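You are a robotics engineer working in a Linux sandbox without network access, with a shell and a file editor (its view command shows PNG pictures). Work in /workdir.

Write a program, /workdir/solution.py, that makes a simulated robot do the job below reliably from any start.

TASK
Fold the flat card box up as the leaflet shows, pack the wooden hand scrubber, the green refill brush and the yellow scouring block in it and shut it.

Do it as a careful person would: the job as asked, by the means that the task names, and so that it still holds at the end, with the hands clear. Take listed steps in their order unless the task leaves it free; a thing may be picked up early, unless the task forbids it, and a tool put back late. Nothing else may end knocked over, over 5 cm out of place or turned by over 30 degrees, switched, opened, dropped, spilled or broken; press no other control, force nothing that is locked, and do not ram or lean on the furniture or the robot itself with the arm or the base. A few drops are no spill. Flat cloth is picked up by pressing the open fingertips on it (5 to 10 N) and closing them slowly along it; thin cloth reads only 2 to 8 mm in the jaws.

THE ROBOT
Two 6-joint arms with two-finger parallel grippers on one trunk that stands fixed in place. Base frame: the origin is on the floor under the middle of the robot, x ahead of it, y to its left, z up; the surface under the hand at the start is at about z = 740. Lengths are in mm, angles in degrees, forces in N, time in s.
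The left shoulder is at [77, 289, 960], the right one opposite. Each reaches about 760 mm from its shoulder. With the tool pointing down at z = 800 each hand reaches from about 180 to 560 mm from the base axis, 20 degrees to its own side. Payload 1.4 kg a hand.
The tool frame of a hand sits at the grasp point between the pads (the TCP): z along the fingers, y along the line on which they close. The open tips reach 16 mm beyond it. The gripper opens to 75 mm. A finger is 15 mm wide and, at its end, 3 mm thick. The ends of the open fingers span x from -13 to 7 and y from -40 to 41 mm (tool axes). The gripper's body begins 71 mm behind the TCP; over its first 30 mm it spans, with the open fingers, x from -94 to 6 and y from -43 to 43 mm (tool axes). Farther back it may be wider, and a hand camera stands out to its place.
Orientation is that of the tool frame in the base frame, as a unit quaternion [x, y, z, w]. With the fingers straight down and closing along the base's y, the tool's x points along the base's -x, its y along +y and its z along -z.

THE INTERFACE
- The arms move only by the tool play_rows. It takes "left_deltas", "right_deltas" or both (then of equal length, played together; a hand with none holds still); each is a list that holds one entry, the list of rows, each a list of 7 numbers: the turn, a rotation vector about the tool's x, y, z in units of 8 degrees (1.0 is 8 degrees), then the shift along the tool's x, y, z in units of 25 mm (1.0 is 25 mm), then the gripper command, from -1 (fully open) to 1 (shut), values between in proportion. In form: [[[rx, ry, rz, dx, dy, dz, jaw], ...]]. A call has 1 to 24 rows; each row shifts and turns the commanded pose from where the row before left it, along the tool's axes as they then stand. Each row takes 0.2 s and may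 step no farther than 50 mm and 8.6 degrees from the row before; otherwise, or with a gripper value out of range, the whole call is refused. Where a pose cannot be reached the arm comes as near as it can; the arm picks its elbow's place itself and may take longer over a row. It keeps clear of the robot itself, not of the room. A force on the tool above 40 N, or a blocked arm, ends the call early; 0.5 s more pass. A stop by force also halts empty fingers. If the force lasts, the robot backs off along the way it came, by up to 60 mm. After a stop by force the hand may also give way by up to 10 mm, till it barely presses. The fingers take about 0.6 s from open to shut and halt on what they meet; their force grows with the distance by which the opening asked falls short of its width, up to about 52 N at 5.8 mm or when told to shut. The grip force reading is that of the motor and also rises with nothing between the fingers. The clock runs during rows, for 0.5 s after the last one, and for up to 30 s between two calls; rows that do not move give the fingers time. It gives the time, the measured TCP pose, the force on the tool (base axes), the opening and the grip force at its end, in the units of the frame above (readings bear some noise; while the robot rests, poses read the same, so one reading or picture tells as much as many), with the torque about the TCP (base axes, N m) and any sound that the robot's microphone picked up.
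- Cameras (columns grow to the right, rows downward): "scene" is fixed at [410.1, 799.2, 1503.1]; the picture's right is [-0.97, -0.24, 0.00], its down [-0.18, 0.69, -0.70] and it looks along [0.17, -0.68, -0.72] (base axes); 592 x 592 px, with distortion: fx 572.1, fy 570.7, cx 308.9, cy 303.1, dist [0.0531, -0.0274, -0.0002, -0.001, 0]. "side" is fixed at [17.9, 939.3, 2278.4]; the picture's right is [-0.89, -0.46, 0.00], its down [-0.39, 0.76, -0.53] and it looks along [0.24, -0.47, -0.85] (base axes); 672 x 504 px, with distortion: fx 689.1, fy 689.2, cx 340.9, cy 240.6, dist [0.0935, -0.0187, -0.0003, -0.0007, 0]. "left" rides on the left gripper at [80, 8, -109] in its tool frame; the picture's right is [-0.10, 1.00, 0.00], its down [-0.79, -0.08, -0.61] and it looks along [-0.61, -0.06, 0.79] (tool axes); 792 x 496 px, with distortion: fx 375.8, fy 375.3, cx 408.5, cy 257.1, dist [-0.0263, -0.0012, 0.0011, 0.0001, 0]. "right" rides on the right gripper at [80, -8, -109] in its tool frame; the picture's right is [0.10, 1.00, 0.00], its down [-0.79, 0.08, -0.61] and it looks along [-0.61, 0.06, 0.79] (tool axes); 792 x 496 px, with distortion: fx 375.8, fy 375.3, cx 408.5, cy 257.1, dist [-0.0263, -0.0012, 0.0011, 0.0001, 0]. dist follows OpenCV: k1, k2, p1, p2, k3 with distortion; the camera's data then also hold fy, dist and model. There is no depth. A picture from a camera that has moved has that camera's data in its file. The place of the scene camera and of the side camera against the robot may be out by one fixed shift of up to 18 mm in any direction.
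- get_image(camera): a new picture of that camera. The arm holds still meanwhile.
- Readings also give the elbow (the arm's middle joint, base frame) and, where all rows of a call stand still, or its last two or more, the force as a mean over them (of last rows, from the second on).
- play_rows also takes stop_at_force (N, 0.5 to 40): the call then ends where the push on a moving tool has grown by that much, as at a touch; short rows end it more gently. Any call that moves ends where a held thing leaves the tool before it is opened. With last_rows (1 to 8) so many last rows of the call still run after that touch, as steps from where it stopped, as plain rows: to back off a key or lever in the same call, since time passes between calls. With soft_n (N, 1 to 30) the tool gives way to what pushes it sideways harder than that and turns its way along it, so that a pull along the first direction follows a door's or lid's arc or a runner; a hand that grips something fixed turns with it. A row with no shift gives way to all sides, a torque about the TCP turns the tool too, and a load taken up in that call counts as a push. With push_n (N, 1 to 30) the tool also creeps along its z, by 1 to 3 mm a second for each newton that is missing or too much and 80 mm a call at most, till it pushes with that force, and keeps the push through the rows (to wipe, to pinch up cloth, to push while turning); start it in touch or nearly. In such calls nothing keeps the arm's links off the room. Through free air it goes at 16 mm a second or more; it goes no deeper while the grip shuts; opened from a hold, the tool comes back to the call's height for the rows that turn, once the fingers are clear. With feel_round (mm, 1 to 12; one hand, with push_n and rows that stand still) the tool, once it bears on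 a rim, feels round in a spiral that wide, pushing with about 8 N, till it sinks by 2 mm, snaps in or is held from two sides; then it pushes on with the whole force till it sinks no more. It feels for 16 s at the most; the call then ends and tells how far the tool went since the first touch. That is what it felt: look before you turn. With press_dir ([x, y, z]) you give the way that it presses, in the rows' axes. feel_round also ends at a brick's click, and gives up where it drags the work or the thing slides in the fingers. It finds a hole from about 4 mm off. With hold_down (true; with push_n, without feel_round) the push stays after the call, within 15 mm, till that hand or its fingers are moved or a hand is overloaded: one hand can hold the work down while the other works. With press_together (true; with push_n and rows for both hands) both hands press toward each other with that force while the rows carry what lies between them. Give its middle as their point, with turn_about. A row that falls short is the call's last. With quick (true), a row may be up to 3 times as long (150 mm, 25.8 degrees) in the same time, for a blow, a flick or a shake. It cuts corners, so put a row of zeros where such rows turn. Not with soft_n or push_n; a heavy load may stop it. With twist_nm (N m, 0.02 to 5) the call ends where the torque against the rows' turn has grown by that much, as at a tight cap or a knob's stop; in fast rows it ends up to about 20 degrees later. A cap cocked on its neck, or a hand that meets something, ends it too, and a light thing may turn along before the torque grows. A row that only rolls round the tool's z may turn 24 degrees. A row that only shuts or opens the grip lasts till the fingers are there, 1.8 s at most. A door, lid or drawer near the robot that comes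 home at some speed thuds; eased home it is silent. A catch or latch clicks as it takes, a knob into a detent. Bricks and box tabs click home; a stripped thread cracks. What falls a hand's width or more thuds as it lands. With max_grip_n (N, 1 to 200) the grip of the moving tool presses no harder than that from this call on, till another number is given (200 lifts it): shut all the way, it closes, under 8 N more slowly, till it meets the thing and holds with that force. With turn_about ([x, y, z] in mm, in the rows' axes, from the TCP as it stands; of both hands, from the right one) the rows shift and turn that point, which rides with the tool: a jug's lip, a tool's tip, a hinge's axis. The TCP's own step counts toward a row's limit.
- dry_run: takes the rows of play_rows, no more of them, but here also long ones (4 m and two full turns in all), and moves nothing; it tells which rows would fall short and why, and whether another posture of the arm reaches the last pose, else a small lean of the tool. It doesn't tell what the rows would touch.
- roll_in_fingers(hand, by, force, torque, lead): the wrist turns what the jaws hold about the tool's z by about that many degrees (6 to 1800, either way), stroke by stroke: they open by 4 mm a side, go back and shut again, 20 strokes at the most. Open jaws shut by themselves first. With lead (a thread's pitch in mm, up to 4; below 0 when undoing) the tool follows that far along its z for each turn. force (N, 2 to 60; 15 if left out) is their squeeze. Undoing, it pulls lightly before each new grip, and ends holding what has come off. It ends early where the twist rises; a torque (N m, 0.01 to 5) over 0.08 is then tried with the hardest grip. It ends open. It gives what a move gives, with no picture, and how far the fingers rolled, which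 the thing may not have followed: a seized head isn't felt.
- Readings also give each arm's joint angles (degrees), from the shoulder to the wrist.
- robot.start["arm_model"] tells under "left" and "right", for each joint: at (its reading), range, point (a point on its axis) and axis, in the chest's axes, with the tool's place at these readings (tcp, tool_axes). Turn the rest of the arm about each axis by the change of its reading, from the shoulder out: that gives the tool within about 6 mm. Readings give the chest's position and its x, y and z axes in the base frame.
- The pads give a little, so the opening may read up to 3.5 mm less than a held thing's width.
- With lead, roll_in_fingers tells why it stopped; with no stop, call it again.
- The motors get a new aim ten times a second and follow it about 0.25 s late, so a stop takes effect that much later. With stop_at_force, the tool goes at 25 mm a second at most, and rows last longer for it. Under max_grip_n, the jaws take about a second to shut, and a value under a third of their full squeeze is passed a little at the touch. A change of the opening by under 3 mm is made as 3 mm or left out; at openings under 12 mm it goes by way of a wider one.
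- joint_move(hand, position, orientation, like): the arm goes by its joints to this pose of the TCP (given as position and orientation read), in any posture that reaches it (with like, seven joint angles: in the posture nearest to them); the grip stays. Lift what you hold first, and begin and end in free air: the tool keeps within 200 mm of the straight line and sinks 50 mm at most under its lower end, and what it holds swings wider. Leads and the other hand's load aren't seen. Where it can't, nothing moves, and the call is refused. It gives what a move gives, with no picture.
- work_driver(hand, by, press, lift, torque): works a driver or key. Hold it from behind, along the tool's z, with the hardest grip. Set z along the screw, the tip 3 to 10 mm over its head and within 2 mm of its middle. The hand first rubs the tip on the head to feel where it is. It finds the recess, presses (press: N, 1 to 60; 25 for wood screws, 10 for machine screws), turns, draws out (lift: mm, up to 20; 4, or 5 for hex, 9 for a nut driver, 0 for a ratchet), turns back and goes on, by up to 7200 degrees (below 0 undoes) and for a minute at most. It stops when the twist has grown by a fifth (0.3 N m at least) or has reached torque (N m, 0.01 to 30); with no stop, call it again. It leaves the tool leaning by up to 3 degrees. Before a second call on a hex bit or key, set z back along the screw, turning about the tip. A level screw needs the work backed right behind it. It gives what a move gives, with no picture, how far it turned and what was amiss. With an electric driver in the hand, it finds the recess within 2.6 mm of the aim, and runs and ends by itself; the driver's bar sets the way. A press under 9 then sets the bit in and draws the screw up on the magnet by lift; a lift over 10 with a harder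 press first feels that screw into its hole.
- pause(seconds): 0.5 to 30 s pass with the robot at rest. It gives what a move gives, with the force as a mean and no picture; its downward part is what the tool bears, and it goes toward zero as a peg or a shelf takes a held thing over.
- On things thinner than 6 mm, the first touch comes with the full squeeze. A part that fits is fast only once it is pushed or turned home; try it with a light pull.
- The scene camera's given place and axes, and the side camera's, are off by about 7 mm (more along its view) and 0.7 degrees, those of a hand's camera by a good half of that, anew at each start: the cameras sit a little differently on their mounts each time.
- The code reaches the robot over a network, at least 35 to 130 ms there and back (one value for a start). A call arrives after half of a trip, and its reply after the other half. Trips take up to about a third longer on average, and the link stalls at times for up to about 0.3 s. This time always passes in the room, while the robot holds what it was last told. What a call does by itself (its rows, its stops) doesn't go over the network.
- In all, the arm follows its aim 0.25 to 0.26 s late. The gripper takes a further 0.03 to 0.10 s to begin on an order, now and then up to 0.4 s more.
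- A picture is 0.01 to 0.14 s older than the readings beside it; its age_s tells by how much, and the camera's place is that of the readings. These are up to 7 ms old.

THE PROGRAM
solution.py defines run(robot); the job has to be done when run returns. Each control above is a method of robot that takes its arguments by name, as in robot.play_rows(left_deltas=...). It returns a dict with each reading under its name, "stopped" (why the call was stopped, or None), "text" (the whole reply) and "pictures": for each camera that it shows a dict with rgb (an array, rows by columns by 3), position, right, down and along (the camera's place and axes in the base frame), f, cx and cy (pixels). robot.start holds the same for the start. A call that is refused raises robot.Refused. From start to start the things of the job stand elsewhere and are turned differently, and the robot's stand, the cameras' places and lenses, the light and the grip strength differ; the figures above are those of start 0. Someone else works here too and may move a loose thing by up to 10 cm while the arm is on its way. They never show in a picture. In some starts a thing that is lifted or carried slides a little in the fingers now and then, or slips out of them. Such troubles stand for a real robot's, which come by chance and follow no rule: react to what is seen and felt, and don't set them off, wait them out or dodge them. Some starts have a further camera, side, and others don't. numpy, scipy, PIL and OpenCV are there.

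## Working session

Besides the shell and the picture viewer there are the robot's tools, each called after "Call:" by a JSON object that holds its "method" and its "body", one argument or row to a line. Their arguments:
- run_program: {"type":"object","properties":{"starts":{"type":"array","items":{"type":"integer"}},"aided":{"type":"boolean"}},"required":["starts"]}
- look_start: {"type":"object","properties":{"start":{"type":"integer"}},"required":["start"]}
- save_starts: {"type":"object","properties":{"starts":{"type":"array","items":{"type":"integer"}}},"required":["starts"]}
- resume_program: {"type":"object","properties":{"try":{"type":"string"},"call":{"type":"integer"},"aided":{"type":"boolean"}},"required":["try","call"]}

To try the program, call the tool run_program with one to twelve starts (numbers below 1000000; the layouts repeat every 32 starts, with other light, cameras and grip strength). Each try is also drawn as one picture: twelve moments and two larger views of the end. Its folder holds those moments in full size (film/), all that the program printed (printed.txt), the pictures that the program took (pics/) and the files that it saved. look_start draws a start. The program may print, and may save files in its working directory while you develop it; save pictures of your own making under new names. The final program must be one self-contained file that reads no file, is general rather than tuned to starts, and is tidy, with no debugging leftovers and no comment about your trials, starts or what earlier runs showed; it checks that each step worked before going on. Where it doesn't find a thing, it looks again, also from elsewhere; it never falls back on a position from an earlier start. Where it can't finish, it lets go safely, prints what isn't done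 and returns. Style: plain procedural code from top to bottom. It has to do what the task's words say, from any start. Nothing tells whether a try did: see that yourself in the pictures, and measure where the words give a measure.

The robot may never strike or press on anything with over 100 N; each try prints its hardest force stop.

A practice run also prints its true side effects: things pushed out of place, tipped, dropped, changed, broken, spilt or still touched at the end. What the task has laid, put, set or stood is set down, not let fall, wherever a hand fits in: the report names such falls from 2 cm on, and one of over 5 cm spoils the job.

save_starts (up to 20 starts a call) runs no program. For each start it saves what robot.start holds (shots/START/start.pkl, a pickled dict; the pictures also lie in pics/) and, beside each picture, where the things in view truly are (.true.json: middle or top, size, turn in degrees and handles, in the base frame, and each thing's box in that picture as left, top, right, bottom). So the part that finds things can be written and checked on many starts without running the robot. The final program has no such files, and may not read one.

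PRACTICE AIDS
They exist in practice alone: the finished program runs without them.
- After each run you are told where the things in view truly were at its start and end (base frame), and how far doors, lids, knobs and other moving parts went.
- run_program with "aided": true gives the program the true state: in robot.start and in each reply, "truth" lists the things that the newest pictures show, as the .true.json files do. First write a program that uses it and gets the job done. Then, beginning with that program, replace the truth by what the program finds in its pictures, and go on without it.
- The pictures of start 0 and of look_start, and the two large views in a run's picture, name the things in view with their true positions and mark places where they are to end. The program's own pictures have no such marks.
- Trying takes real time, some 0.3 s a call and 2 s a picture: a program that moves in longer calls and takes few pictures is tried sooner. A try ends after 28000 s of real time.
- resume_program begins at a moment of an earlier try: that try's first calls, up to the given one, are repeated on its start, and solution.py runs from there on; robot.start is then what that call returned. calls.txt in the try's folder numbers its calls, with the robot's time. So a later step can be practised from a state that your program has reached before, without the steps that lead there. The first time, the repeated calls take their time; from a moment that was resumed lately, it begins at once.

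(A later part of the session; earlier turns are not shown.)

Call:
{"method": "run_program", "body": {
  "starts": [12,1,8],
  "aided": true
}}

```text
start 12: the program ran to its end; ended at 1120 s after 565 calls; force stops 0; side effects: none; picture: runs/054_start12/film.png
truly, at the start (base frame, mm): flat card box middle [370.0, 119.0, 741.0], turned -96.0 degrees; wooden hand scrubber middle [410.0, -338.0, 754.0], turned 14.0 degrees; flat card box inside top [372.0, 119.0, 743.0], turned -96.0 degrees; green refill brush middle [397.0, -254.0, 754.0], turned -170.0 degrees; yellow scouring block middle [379.0, -171.0, 754.0], turned 7.0 degrees; flat card box right front ear middle [255.0, 7.0, 741.0], turned to -0.0 degrees (shut 90.0, open 0.0); flat card box front wall middle [267.0, 130.0, 741.0], turned to -0.0 degrees (shut 90.0, open 0.0); flat card box right side middle [357.0, -3.0, 741.0], turned to 0.0 degrees (shut 90.0, open 0.0); flat card box wall top middle [237.0, 133.0, 741.0], turned to -0.0 degrees (shut 90.0, open 0.0); flat card box inner wall middle [208.0, 136.0, 741.0], turned to -0.0 degrees (shut 90.0, open 0.0); flat card box right back ear middle [459.0, -14.0, 741.0], turned to 0.0 degrees (shut 90.0, open 0.0); grey order tray middle [395.0, -254.0, 746.0], turned 10.0 degrees; flat card box left front ear middle [281.0, 252.0, 741.0], turned to -0.0 degrees (shut 90.0, open 0.0); flat card box back wall middle [473.0, 108.0, 741.0], turned to -0.0 degrees (shut 90.0, open 0.0); flat card box left side middle [383.0, 242.0, 741.0], turned to 0.0 degrees (shut 90.0, open 0.0); flat card box left back ear middle [485.0, 231.0, 741.0], turned to 0.0 degrees (shut 90.0, open 0.0)
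truly, at the end (base frame, mm): flat card box middle [425.0, 138.0, 742.0], turned -104.0 degrees; wooden hand scrubber middle [410.0, -338.0, 754.0], turned 14.0 degrees; flat card box inside top [427.0, 138.0, 743.0], turned -104.0 degrees; green refill brush middle [397.0, -254.0, 754.0], turned -170.0 degrees; yellow scouring block middle [379.0, -171.0, 754.0], turned 7.0 degrees; grey order tray middle [395.0, -254.0, 746.0], turned 10.0 degrees; flat card box left front ear middle [374.0, 225.0, 773.0], turned to 95.3 degrees (shut 90.0, open 0.0); flat card box left side middle [449.0, 237.0, 768.0], turned to 79.6 degrees (shut 90.0, open 0.0); flat card box inner wall middle [267.0, 176.0, 742.0], turned to -0.0 degrees (shut 90.0, open 0.0); flat card box wall top middle [296.0, 169.0, 742.0], turned to 0.0 degrees (shut 90.0, open 0.0); flat card box front wall middle [325.0, 162.0, 741.0], turned to -0.0 degrees (shut 90.0, open 0.0); tea towel middle [591.0, 582.0, 760.0], its own corners [[704.0, 507.0, 769.0], [704.0, 656.0, 745.0], [490.0, 656.0, 745.0], [482.0, 511.0, 764.0]], 25% lying open; white towel tub middle [593.0, 580.0, 765.0], turned -90.0 degrees; flat card box left back ear middle [514.0, 191.0, 773.0], turned to 88.2 degrees (shut 90.0, open 0.0); flat card box right front ear middle [337.0, 82.0, 775.0], turned to 92.6 degrees (shut 90.0, open 0.0)
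truly, parts that move: flat card box right front ear turns from 90 (shut) to 0 (open) degrees: -0 at the start, -46.9 to 167.6 on the way, 92.6 at the end; flat card box front wall turns from 90 (shut) to 0 (open) degrees: -0 at the start, -0 to 0.3 on the way, -0 at the end; flat card box right side turns from 90 (shut) to 0 (open) degrees: 0 at the start, 0 to 151.8 on the way, 74.5 at the end; flat card box wall top turns from 90 (shut) to 0 (open) degrees: -0 at the start, -0 to -0 on the way, 0 at the end; flat card box inner wall turns from 90 (shut) to 0 (open) degrees: -0 at the start, -0 to -0 on the way, -0 at the end; flat card box right back ear turns from 90 (shut) to 0 (open) degrees: 0 at the start, -46.8 to 165.3 on the way, 87.6 at the end; flat card box left front ear turns from 90 (shut) to 0 (open) degrees: -0 at the start, -50.7 to 172 on the way, 95.3 at the end; flat card box back wall turns from 90 (shut) to 0 (open) degrees: -0 at the start, -0.6 to 0.3 on the way, 0.2 at the end

start 1: the program ran to its end; ended at 939 s after 518 calls; force stops 0; side effects: none; picture: runs/054_start1/film.png
truly, at the start (base frame, mm): flat card box middle [381.0, 70.0, 741.0], turned -10.0 degrees; wooden hand scrubber middle [472.0, -235.0, 754.0], turned 102.0 degrees; flat card box inside top [382.0, 71.0, 743.0], turned -10.0 degrees; green refill brush middle [388.0, -244.0, 754.0], turned -82.0 degrees; yellow scouring block middle [304.0, -259.0, 754.0], turned 95.0 degrees; flat card box left side middle [260.0, 92.0, 741.0], turned to 0.0 degrees (shut 90.0, open 0.0); flat card box left front ear middle [242.0, -9.0, 741.0], turned to -0.0 degrees (shut 90.0, open 0.0); grey order tray middle [388.0, -247.0, 746.0],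 turned 98.0 degrees; flat card box front wall middle [363.0, -32.0, 741.0], turned to -0.0 degrees (shut 90.0, open 0.0); flat card box left back ear middle [279.0, 193.0, 741.0], turned to 0.0 degrees (shut 90.0, open 0.0); flat card box wall top middle [358.0, -61.0, 741.0], turned to -0.0 degrees (shut 90.0, open 0.0); flat card box inner wall middle [352.0, -90.0, 741.0], turned to 0.0 degrees (shut 90.0, open 0.0); flat card box back wall middle [400.0, 171.0, 741.0], turned to -0.0 degrees (shut 90.0, open 0.0); flat card box right side middle [503.0, 48.0, 741.0], turned to 0.0 degrees (shut 90.0, open 0.0); flat card box left lid wing middle [308.0, 291.0, 741.0], turned to 0.0 degrees (shut 90.0, open 0.0); flat card box right front ear middle [484.0, -53.0, 741.0], turned to -0.0 degrees (shut 90.0, open 0.0)
truly, at the end (base frame, mm): flat card box middle [410.0, 99.0, 742.0], turned -78.0 degrees; wooden hand scrubber middle [472.0, -235.0, 754.0], turned 102.0 degrees; flat card box inside top [412.0, 99.0, 743.0], turned -78.0 degrees; green refill brush middle [388.0, -244.0, 754.0], turned -82.0 degrees; yellow scouring block middle [304.0, -259.0, 754.0], turned 95.0 degrees; tea towel middle [491.0, 582.0, 760.0], its own corners [[604.0, 507.0, 769.0], [604.0, 656.0, 745.0], [390.0, 656.0, 745.0], [382.0, 511.0, 764.0]], 25% lying open; grey order tray middle [388.0, -247.0, 746.0], turned 98.0 degrees; white towel tub middle [493.0, 580.0, 765.0], turned -90.0 degrees; flat card box left side middle [389.0, 200.0, 767.0], turned to 76.2 degrees (shut 90.0, open 0.0); flat card box left front ear middle [316.0, 156.0, 774.0], turned to 74.9 degrees (shut 90.0, open 0.0); flat card box left back ear middle [469.0, 187.0, 774.0], turned to 86.5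 degrees (shut 90.0, open 0.0); flat card box left lid wing middle [588.0, 250.0, 742.0], turned to 0.0 degrees (shut 90.0, open 0.0)
truly, parts that move: flat card box left side turns from 90 (shut) to 0 (open) degrees: 0 at the start, 0 to 155.8 on the way, 76.2 at the end; flat card box left front ear turns from 90 (shut) to 0 (open) degrees: -0 at the start, -61.1 to 135.8 on the way, 74.9 at the end; flat card box front wall turns from 90 (shut) to 0 (open) degrees: -0 at the start, -0 to 0.2 on the way, -0 at the end; flat card box left back ear turns from 90 (shut) to 0 (open) degrees: 0 at the start, -61 to 157.5 on the way, 86.5 at the end; flat card box wall top turns from 90 (shut) to 0 (open) degrees: -0 at the start, -0 to -0 on the way, 0 at the end; flat card box inner wall turns from 90 (shut) to 0 (open) degrees: 0 at the start, 0 to 0 on the way, -0 at the end; flat card box back wall turns from 90 (shut) to 0 (open) degrees: -0 at the start, -0.3 to 0.5 on the way, -0 at the end; flat card box right side turns from 90 (shut) to 0 (open) degrees: 0 at the start, 0 to 148.5 on the way, 71.1 at the end

start 8: the program ran to its end; ended at 1116 s after 543 calls; force stops 0; side effects: none; picture: runs/054_start8/film.png
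truly, at the start (base frame, mm): flat card box middle [412.0, 329.0, 741.0], turned -138.0 degrees; wooden hand scrubber middle [524.0, -156.0, 754.0], turned 63.0 degrees; flat card box inside top [413.0, 327.0, 743.0], turned -138.0 degrees; green refill brush middle [453.0, -110.0, 754.0], turned -121.0 degrees; yellow scouring block middle [378.0, -69.0, 754.0], turned 56.0 degrees; flat card box right side middle [321.0, 246.0, 741.0], turned to 0.0 degrees (shut 90.0, open 0.0); flat card box right back ear middle [390.0, 170.0, 741.0], turned to 0.0 degrees (shut 90.0, open 0.0); flat card box back wall middle [481.0, 252.0, 741.0], turned to -0.0 degrees (shut 90.0, open 0.0); flat card box right front ear middle [252.0, 322.0, 741.0], turned to -0.0 degrees (shut 90.0, open 0.0); flat card box front wall middle [342.0, 405.0, 741.0], turned to -0.0 degrees (shut 90.0, open 0.0); flat card box right lid wing middle [466.0, 102.0, 741.0], turned to 0.0 degrees (shut 90.0, open 0.0); flat card box wall top middle [322.0, 427.0, 741.0], turned to -0.0 degrees (shut 90.0, open 0.0); flat card box lid middle [547.0, 179.0, 741.0], turned to 0.0 degrees (shut 90.0, open 0.0); flat card box left side middle [503.0, 411.0, 741.0], turned to 0.0 degrees (shut 90.0, open 0.0); flat card box inner wall middle [303.0, 449.0, 741.0], turned to 0.0 degrees (shut 90.0, open 0.0); flat card box left back ear middle [572.0, 335.0, 741.0], turned to 0.0 degrees (shut 90.0, open 0.0)
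truly, at the end (base frame, mm): flat card box middle [395.0, 122.0, 742.0], turned -80.0 degrees; wooden hand scrubber middle [524.0, -156.0, 754.0], turned 63.0 degrees; flat card box inside top [397.0, 122.0, 743.0], turned -80.0 degrees; green refill brush middle [453.0, -110.0, 754.0], turned -121.0 degrees; yellow scouring block middle [378.0, -69.0, 754.0], turned 56.0 degrees; flat card box left side middle [377.0, 225.0, 767.0], turned to 70.7 degrees (shut 90.0, open 0.0); flat card box left front ear middle [310.0, 186.0, 776.0], turned to 91.9 degrees (shut 90.0, open 0.0); flat card box left back ear middle [456.0, 211.0, 776.0], turned to 85.2 degrees (shut 90.0, open 0.0); flat card box left lid wing middle [577.0, 268.0, 742.0], turned to 1.0 degrees (shut 90.0, open 0.0); flat card box front wall middle [293.0, 104.0, 742.0], turned to 0.4 degrees (shut 90.0, open 0.0); tea towel middle [491.0, 732.0, 760.0], its own corners [[604.0, 657.0, 769.0], [604.0, 806.0, 745.0], [390.0, 806.0, 745.0], [382.0, 661.0, 764.0]], 25% lying open; white towel tub middle [493.0, 730.0, 765.0], turned -90.0 degrees; flat card box wall top middle [264.0, 99.0, 742.0], turned to 0.8 degrees (shut 90.0, open 0.0); flat card box inner wall middle [235.0, 94.0, 743.0], turned to 0.9 degrees (shut 90.0, open 0.0); flat card box back wall middle [497.0, 140.0, 742.0], turned to -0.0 degrees (shut 90.0, open 0.0)
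truly, parts that move: flat card box right side turns from 90 (shut) to 0 (open) degrees: 0 at the start, 0 to 144.3 on the way, 69.4 at the end; flat card box right back ear turns from 90 (shut) to 0 (open) degrees: 0 at the start, -20.9 to 164.6 on the way, 88.9 at the end; flat card box back wall turns from 90 (shut) to 0 (open) degrees: -0 at the start, -1.6 to 0.7 on the way, -0 at the end; flat card box right front ear turns from 90 (shut) to 0 (open) degrees: -0 at the start, -20.9 to 1 on the way, -7 at the end; flat card box front wall turns from 90 (shut) to 0 (open) degrees: -0 at the start, -0 to 1.4 on the way, 0.4 at the end; flat card box right lid wing turns from 90 (shut) to 0 (open) degrees: 0 at the start, 0 to 0.1 on the way, 0.1 at the end; flat card box wall top turns from 90 (shut) to 0 (open) degrees: -0 at the start, -0 to 1.1 on the way, 0.8 at the end; flat card box lid turns from 90 (shut) to 0 (open) degrees: 0 at the start, -0.6 to 0.6 on the way, 0 at the end
```

```bash
cd /workdir; sed -n '/CHECKPOINT 0/,$p' runs/054_start12/log.txt | cut -c1-330
```

```text
CHECKPOINT 0 102.6 real 100 cpu 18
== left side 151 left [array([ 8. ,  0. ,  0.5, -0.3, 38.1])] -0.32
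  #1 glance right 85/91 at 372 120 -96 err [ 1.9  1.  -0.2]
    holds tip [  8.5 -53.2   4.1] F [ 5. -1. 27.]
  #2 glance left 83/85 at 373 119 -96 err [ 2.3 -0.7  0.1]
    table tip [-154.2    0.8   -0.5] F [ 0. -4.  7.]
    bears tip [-150.9    0.9   -0.8] F [-11.  -3.   2.]
    pried err [ 2.2 -0.8  0.1] LS=20 tip [-167.6    0.5   40.9] F [ 1. -2. -1.]
    table tip [-156.1    3.7    1.2] F [-1.  1.  8.]
    bears tip [-134.5    0.2    3.8] F [-2.  3. -2.]
 [6 3.0N r38] [27 1.8N r42] [41 2.2N r40] [52 3.0N r40] [65 3.7N r40] [81 4.3N r39] [100 4.2N r39] [118 4.1N r40] [136 4.0N r40] [143 7.2N r40] [145 9.3N r40] [147 10.7N r40] [152 11.4N r40]    over err [ 2.1 -1.4  0.1] LS=153 LF=-51 LB=-51 tip [-62.    0.   21.9] F [-6. -1. 12.]
  #5 look 0.87 at 375 119 -96 err [ 4.2 -2.1 -0.1] LS=89 LF=-28 LB=-26
== right side 151 right [array([ 7.9, -0.1, -0.1,  0.3, 38. ])] -0.46
  #6 glance left 61/71 at 375 120 -96 err [ 4.  -1.2 -0. ]
    holds tip [-13.8 -47.6   6.8] F [-9. -7. 29.]
  #7 glance right 88/102 at 379 117 -96 err [ 4.2 -0.4 -0.2]
    table tip [155.4   0.3   0.2] F [-0. -0. 10.]
    bears tip [152.1  -0.8   0.2] F [16. -5.  2.]
    pried err [ 4.1 -0.4 -0.3] RS=9 tip [167.1  -0.6  35.1] F [-4.  3. -1.]
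    table tip [158.1   0.8   1.1] F [ 3. -4.  8.]
    bears tip [144.4   1.9   2.7] F [ 6. -3.  1.]
 [4 3.0N r48] [20 3.3N r46] [32 4.2N r45] [49 4.2N r42] [66 4.4N r42] [87 4.0N r41] [106 3.8N r41] [125 2.9N r41] [139 4.8N r41] [143 7.5N r42] [146 9.2N r42] [147 10.5N r42] [150 11.3N r42]    over err [ 3.4  0.9 -0.2] RS=152 RF=-47 RB=-47 tip [61.3  1.4 23.3] F [ 7. -1. 12.]
  #10 look 0.84 at 380 115 -96 err [ 3.7 -0.8  0. ] LS=89 RS=86(89) LF=-28 RF=-20 LB=-26 RB=-21
CHECKPOINT 1 286.0 real 367 cpu 26
== left front ear 160 left [array([  3.5,  39.2, 111.3, -32.8, -26.6, -64.8])] -0.73
  #11 glance right 111/115 at 379 117 -96 err [ 3.2  0.7 -0.1]
    holds tip [18.6 43.5  8.3] F [ 2. -2. 24.]
  #12 glance left 29/34 at 379 118 -95 err [3.  1.5 0.6]
 [-13 0.0N] [21 0.2N] [56 0.6N] [91 1.0N] [125 4.9N] [160 3.7N]    over err [3.1 1.3 0.8] LS=80 RS=89 LF=172 tip [-81.5 -32.4   8.3] F [-1. -0.  1.]
  #14 look 0.88 at 381 116 -96 err [ 4.4 -0.7 -0.2] LS=79 RS=87 LF=110(96) RF=-20 LB=-26 RB=-21
== left back ear 160 left [array([  2.1,  40. ,  58.7,   9.7,  -2.2, -82.6])] -0.38
  #15 glance right 56/73 at 381 115 -95 err [ 5.3 -1.3  0.4]
    holds tip [ 46.1 -14.8   1.6] F [ 1. -1. 25.]
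  #16 glance left 72/80 at 383 118 -96 err [6.7 1.2 0.4]
 [-12 0.1N] [23 0.3N] [57 0.4N] [91 0.5N] [126 0.5N] [160 0.3N]    over err [6.7 1.2 0.4] LF=96 LB=163 tip [-76.9  30.6   5.3] F [ 1.  7. -1.]
  #18 look 0.94 at 381 115 -96 err [ 4.2 -1.3 -0.3] LS=80 RS=87 LF=110(96) RF=-20 LB=90 RB=-21
  in place right back ear -0.82
  place [405 100 -95] -0.5
  route [380.8 115.5 -96.2] [405 100 -95] [ 0.5 -1.  -0.7] [53. 55. 56. 58. 60. 62. 64. 66. 68. 69. 69. 69.]
  carry right right side [30.  -0.2 -0.1 -0.5] 2 -0.0
  #19 glance right 70/85 at 380 117 -95 err [3.3 0.1 0.3]
 [0N 2.0] [1N 2.0]    led tip [99.6 -1.5 30.4] F [ 4. -4. -0.]
  #20 look 0.88 at 405 97 -95 err [ 3.8 -2.1 -0.1] LS=80 RS=85 LF=108(95) RF=-20 LB=90 RB=-21
== right back ear 160 right [array([ -0.2, -45. , -30.4,  -1.9,  -2.3,  82.5])] -0.47
  #21 glance left 71/88 at 405 97 -95 err [ 4.1 -2.4 -0.1]
    holds tip [-28.9 -66.2   3.6] F [-2. -5. 30.]
  #22 glance right 83/87 at 405 97 -95 err [ 4.3 -1.9 -0. ]
 [-7 0.3N] [26 0.3N] [60 0.4N] [93 0.4N] [127 0.4N] [160 0.8N]    over err [ 4. -2. -0.] RS=80 LF=95 RB=165 tip [78.2 29.5  5.8] F [ 3. -3.  0.]
  #24 look 0.82 at 406 97 -95 err [ 4.1 -2.   0.3] LS=79 RS=78 LF=106(95) RF=-20 LB=90 RB=89
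  in place right front ear -1.24
  place [405 100 -95] -2.04
  place [ 405  100 -111] -2.12
  place [405 100 -79] -1.98
  place [ 385   60 -103] -2.22
  place [385  60 -87] -1.98
  place [ 385  140 -103] -2.17
  place [385 140 -87] -1.89
  place [ 425   60 -103] -1.28
  place [425  60 -87] -2.15
  place [ 425  140 -103] -1.12
  route [405.7  96.8 -95.1] [ 425  140 -103] [ 0.5 -1.  -0.7] [70. 70. 70. 70. 71. 71. 71. 71. 72. 72. 72. 73.]
  carry right right side [30.  -0.2 -0.1 -0.5] 2 -0.0
  #25 glance right 83/104 at 405 99 -95 err [ 3.7 -0.3  0.3]
 [1N 2.0] [1N 2.0]    led tip [103.1   0.5  31. ] F [ 2. -2.  1.]
  #26 look 0.89 at 429 138 -104 err [ 5.1 -1.5 -0.4] LS=80 RS=75(77) LF=103(95) RF=-20 LB=90 RB=90
== right front ear 160 right [array([ 11.2, -45. , 151.4, -37.6,  -0.6, -34. ])] -1.29
  #27 glance left 82/98 at 429 138 -104 err [ 5.4 -1.2 -0.6]
    holds tip [-50.3 -16.8   5.8] F [-0. -1. 26.]
  #28 glance right 35/58 at 427 139 -103 err [2.9 0.1 0.3]
 [-7 0.2N] [27 0.4N] [60 1.1N] [93 1.1N] [127 1.8N] [160 2.3N]    over err [2.7 0.2 0.3] RS=69 LF=95 RF=168 tip [ 82.3 -29.9   8.4] F [ 3. -1.  2.]
  #30 look 0.90 at 429 137 -103 err [ 5.3 -1.9  0.2] LS=78 RS=75(72) LF=102(95) RF=-24(88) LB=90 RB=89
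  in place right front ear -1.37
  place [405 100 -95] -1.83
  place [ 405  100 -111] -2.0
  place [405 100 -79] -1.77
  place [ 385   60 -103] -2.38
  place [385  60 -87] -2.18
  place [ 385  140 -103] -2.25
  place [385 140 -87] -1.87
  place [ 425   60 -103] -1.59
  place [425  60 -87] -2.0
  place [ 425  140 -103] -1.49
== right front ear 160 right [array([ 11.2, -45. , 148.9, -35.8,   6.2,  16. ])] -1.37
  #31 glance left 73/92 at 429 137 -103 err [ 5.  -2.7 -0.2]
    holds tip [-41.9  -8.6   6.3] F [-1. -3. 27.]
  #32 glance right 32/59 at 422 140 -103 err [-2.4  0.5  0.3]
 [-10 0.1N] [24 0.1N] [58 0.2N] [92 0.3N] [126 1.6N] [160 1.9N]    over err [-2.5  0.5  0.3] RS=54 LF=95 RF=149 tip [ 78.1 -32.   10.6] F [ 4. -1.  3.]
  #34 look 0.95 at 429 138 -103 err [ 4.9 -1.   0. ] LS=80 RS=70 LF=95 RF=-24(88) LB=89 RB=89
  in place right front ear -1.58
  place [405 100 -95] -2.25
  place [ 405  100 -111] -2.34
  place [405 100 -79] -2.21
  place [ 385   60 -103] -2.66
  place [385  60 -87] -2.42
  place [ 385  140 -103] -2.29
  place [385 140 -87] -2.09
  place [ 425   60 -103] -1.97
  place [425  60 -87] -2.16
  place [ 425  140 -103] -1.51
== right front ear 160 right [array([ 12.2, -45. , 155.6, -35.3,   0.3,  -5.9])] -1.58
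  #35 glance left 75/105 at 429 137 -104 err [ 5.  -1.9 -0.4]
    holds tip [-22.9 -23.4   6.1] F [-1.  0. 26.]
  #36 glance right 27/53 at 427 136 -105 err [ 2.4 -2.5 -1.3]
 [-10 0.0N] [24 0.1N] [58 0.2N] [92 0.3N] [126 1.0N] [160 1.7N]    over err [ 2.3 -2.5 -1.4] RS=65 RF=150 tip [ 74.2 -35.8   9.7] F [-0. -2.  3.]
  #38 look 0.89 at 429 138 -103 err [ 4.8 -1.   0.1] LS=79 RS=71 LF=94 RF=-24(88) LB=90 RB=89
  in place right front ear -1.58
  place [405 100 -95] -2.26
  place [ 405  100 -111] -2.19
  place [405 100 -79] -2.01
  place [ 385   60 -103] -2.66
  place [385  60 -87] -2.43
  place [ 385  140 -103] -2.28
  place [385 140 -87] -2.01
  place [ 425   60 -103] -1.98
  place [425  60 -87] -2.15
  place [ 425  140 -103] -1.51
== right front ear 160 right [array([ 12.3, -45. , 153.7, -31. ,  -0.4,   8.1])] -1.58
  #39 glance left 98/139 at 430 137 -104 err [ 5.6 -1.8 -0.4]
    holds tip [-32.  -17.1   6.1] F [-1. -1. 26.]
  #40 glance right 23/51 at 428 137 -105 err [ 3.1 -2.4 -1.2]
 [-10 0.1N] [24 0.1N] [58 0.2N] [92 0.3N] [126 0.9N] [160 1.5N]    over err [ 3.  -2.3 -1.2] RF=159 tip [ 78.6 -32.1   9.3] F [ 3. -2.  3.]
  #42 look 0.91 at 430 137 -103 err [ 4.9 -1.7  0.2] LS=79 RS=74 LF=94 RF=-24(90) LB=91 RB=89
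  in place right front ear -1.4
  place [405 100 -95] -1.88
  place [ 405  100 -111] -2.1
  place [405 100 -79] -2.13
  place [ 385   60 -103] -2.87
  place [385  60 -87] -2.19
  place [ 385  140 -103] -2.26
  place [385 140 -87] -1.99
  place [ 425   60 -103] -1.6
  place [425  60 -87] -2.08
  place [ 425  140 -103] -1.4
== right front ear 160 right [array([ 11.3, -44.1, 150.7, -29. ,   0.7,   5.6])] -1.4
  #43 glance left 75/95 at 429 136 -104 err [ 4.7 -2.8 -0.3]
    holds tip [-28.   -7.3   6.3] F [-1. -3. 27.]
  #44 glance right 30/58 at 429 139 -104 err [ 4.1 -0.3 -0.5]
 [-10 0.1N] [24 0.1N] [58 0.2N] [92 0.3N] [126 0.9N] [160 1.3N]    over err [ 4.1 -0.3 -0.5] RS=70 RF=151 tip [ 75.8 -35.3   8.9] F [ 2. -2.  4.]
  #46 look 0.90 at 429 137 -103 err [ 4.6 -1.6  0.2] LS=79 RS=74 LF=93 RF=-24(90) LB=90 RB=88
  in place right front ear -1.42
  place [405 100 -95] -2.12
  place [ 405  100 -111] -2.04
  place [405 100 -79] -1.59
  place [ 385   60 -103] -2.87
  place [385  60 -87] -2.2
  place [ 385  140 -103] -2.26
  place [385 140 -87] -1.97
  place [ 425   60 -103] -1.59
  place [425  60 -87] -1.36
  place [ 425  140 -103] -1.42
== right front ear 160 right [array([ 13.2, -43.3, 156.4, -27.5, -10.9, -39.4])] -1.42
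  #47 glance left 77/91 at 429 137 -104 err [ 4.3 -2.4 -0.2]
    holds tip [-38.7  -0.9   6.4] F [-2. -1. 26.]
  #48 glance right 40/64 at 429 136 -105 err [ 3.9 -2.3 -1. ]
 [-10 0.0N] [24 0.1N] [58 0.1N] [92 0.2N] [126 0.2N] [160 0.3N]    over err [ 3.9 -2.  -1. ] RS=71 RF=160 tip [ 77.3 -33.3   6.4] F [ 2. -1. -1.]
  #50 look 0.90 at 430 138 -104 err [ 5.4 -0.6 -0.1] LS=80 RS=73 LF=92(95) RF=-24(92) LB=90 RB=90
  in place right front ear -1.26
  place [405 100 -95] -2.31
  place [ 405  100 -111] -2.19
  place [405 100 -79] -2.04
  place [ 385   60 -103] -2.89
  place [385  60 -87] -2.25
  place [ 385  140 -103] -2.26
  place [385 140 -87] -1.81
  place [ 425   60 -103] -1.65
  place [425  60 -87] -1.38
  place [ 425  140 -103] -1.49
== right front ear 160 right [array([  7.8, -45. , 158.5, -24.5,  -7.9, -45.6])] -1.26
  #51 glance left 68/84 at 430 137 -104 err [ 5.4 -1.7 -0.5]
    holds tip [-52.6 -11.1   6. ] F [-1. -3. 26.]
  #52 glance right 37/66 at 429 137 -105 err [ 4.5 -1.5 -1.7]
 [-10 0.2N] [24 0.1N] [58 0.2N] [92 0.4N] [126 0.3N] [160 0.2N]    over err [ 4.3 -1.4 -1.6] LF=95 RF=161 tip [ 78.2 -31.7   7.2] F [-1.  0. -3.]
  #54 look 0.94 at 431 138 -104 err [ 5.3 -0.2 -0.2] LS=80 RS=74 LF=91(95) RF=-24(93) LB=90 RB=90
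PRINT the right front ear could not be folded. Not done: folding the ears in, setting the sides upright, rolling the front wall, folding the back wall, folding the wings in, laying the tray down, folding the flap in, packing, shutting the lid
```

```bash
cd /workdir; ls dev; wc -l dev/*.py; cat dev/parts.txt; cat dev/b.sh 2>/dev/null || cat b.sh
```

```text
a_geom.py
b.sh
b_move.py
c_model.py
ck.sh
cl.py
d_fold.py
draw.py
e_pack.py
f_shut.py
g_see.py
h_start.py
harness.py
i_items.py
j_look.py
k_main.py
maps.py
mk.sh
mock.py
off.py
old
parts.txt
pr.sh
sheet.py
sub.py
t1.py
t2.py
t3.py
t4.py
t5.py
t6.py
t7.py
vlib.py
   192 dev/a_geom.py
   155 dev/b_move.py
   255 dev/c_model.py
     9 dev/cl.py
   525 dev/d_fold.py
    11 dev/draw.py
   131 dev/e_pack.py
    81 dev/f_shut.py
   205 dev/g_see.py
   159 dev/h_start.py
    57 dev/harness.py
    80 dev/i_items.py
    52 dev/j_look.py
   103 dev/k_main.py
    36 dev/maps.py
    30 dev/mock.py
    10 dev/off.py
    14 dev/sheet.py
     8 dev/sub.py
    18 dev/t1.py
    13 dev/t2.py
    12 dev/t3.py
    12 dev/t4.py
     9 dev/t5.py
     6 dev/t6.py
    16 dev/t7.py
    28 dev/vlib.py
  2227 total
a_geom.py b_move.py c_model.py g_see.py h_start.py i_items.py j_look.py d_fold.py e_pack.py f_shut.py k_main.py
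#!/bin/bash
# b.sh [STOP] [RUN STEP]   (env SHOWS=0 to skip the debug pictures)
cd /workdir/dev; r=None; [ -n "$2" ] && r="('$(basename $(ls -d ../runs/$2*|head -1))', $3)"
{ cat $(cat parts.txt) harness.py; echo "STOP, RESUME, SHOWS = ${1:-None}, $r, ${SHOWS:-1}"; [ -n "$EXTRA" ] && cat $EXTRA; } > ../solution.py; python3 -m py_compile ../solution.py; python3 -m pyflakes ../solution.py 2>/dev/null
```

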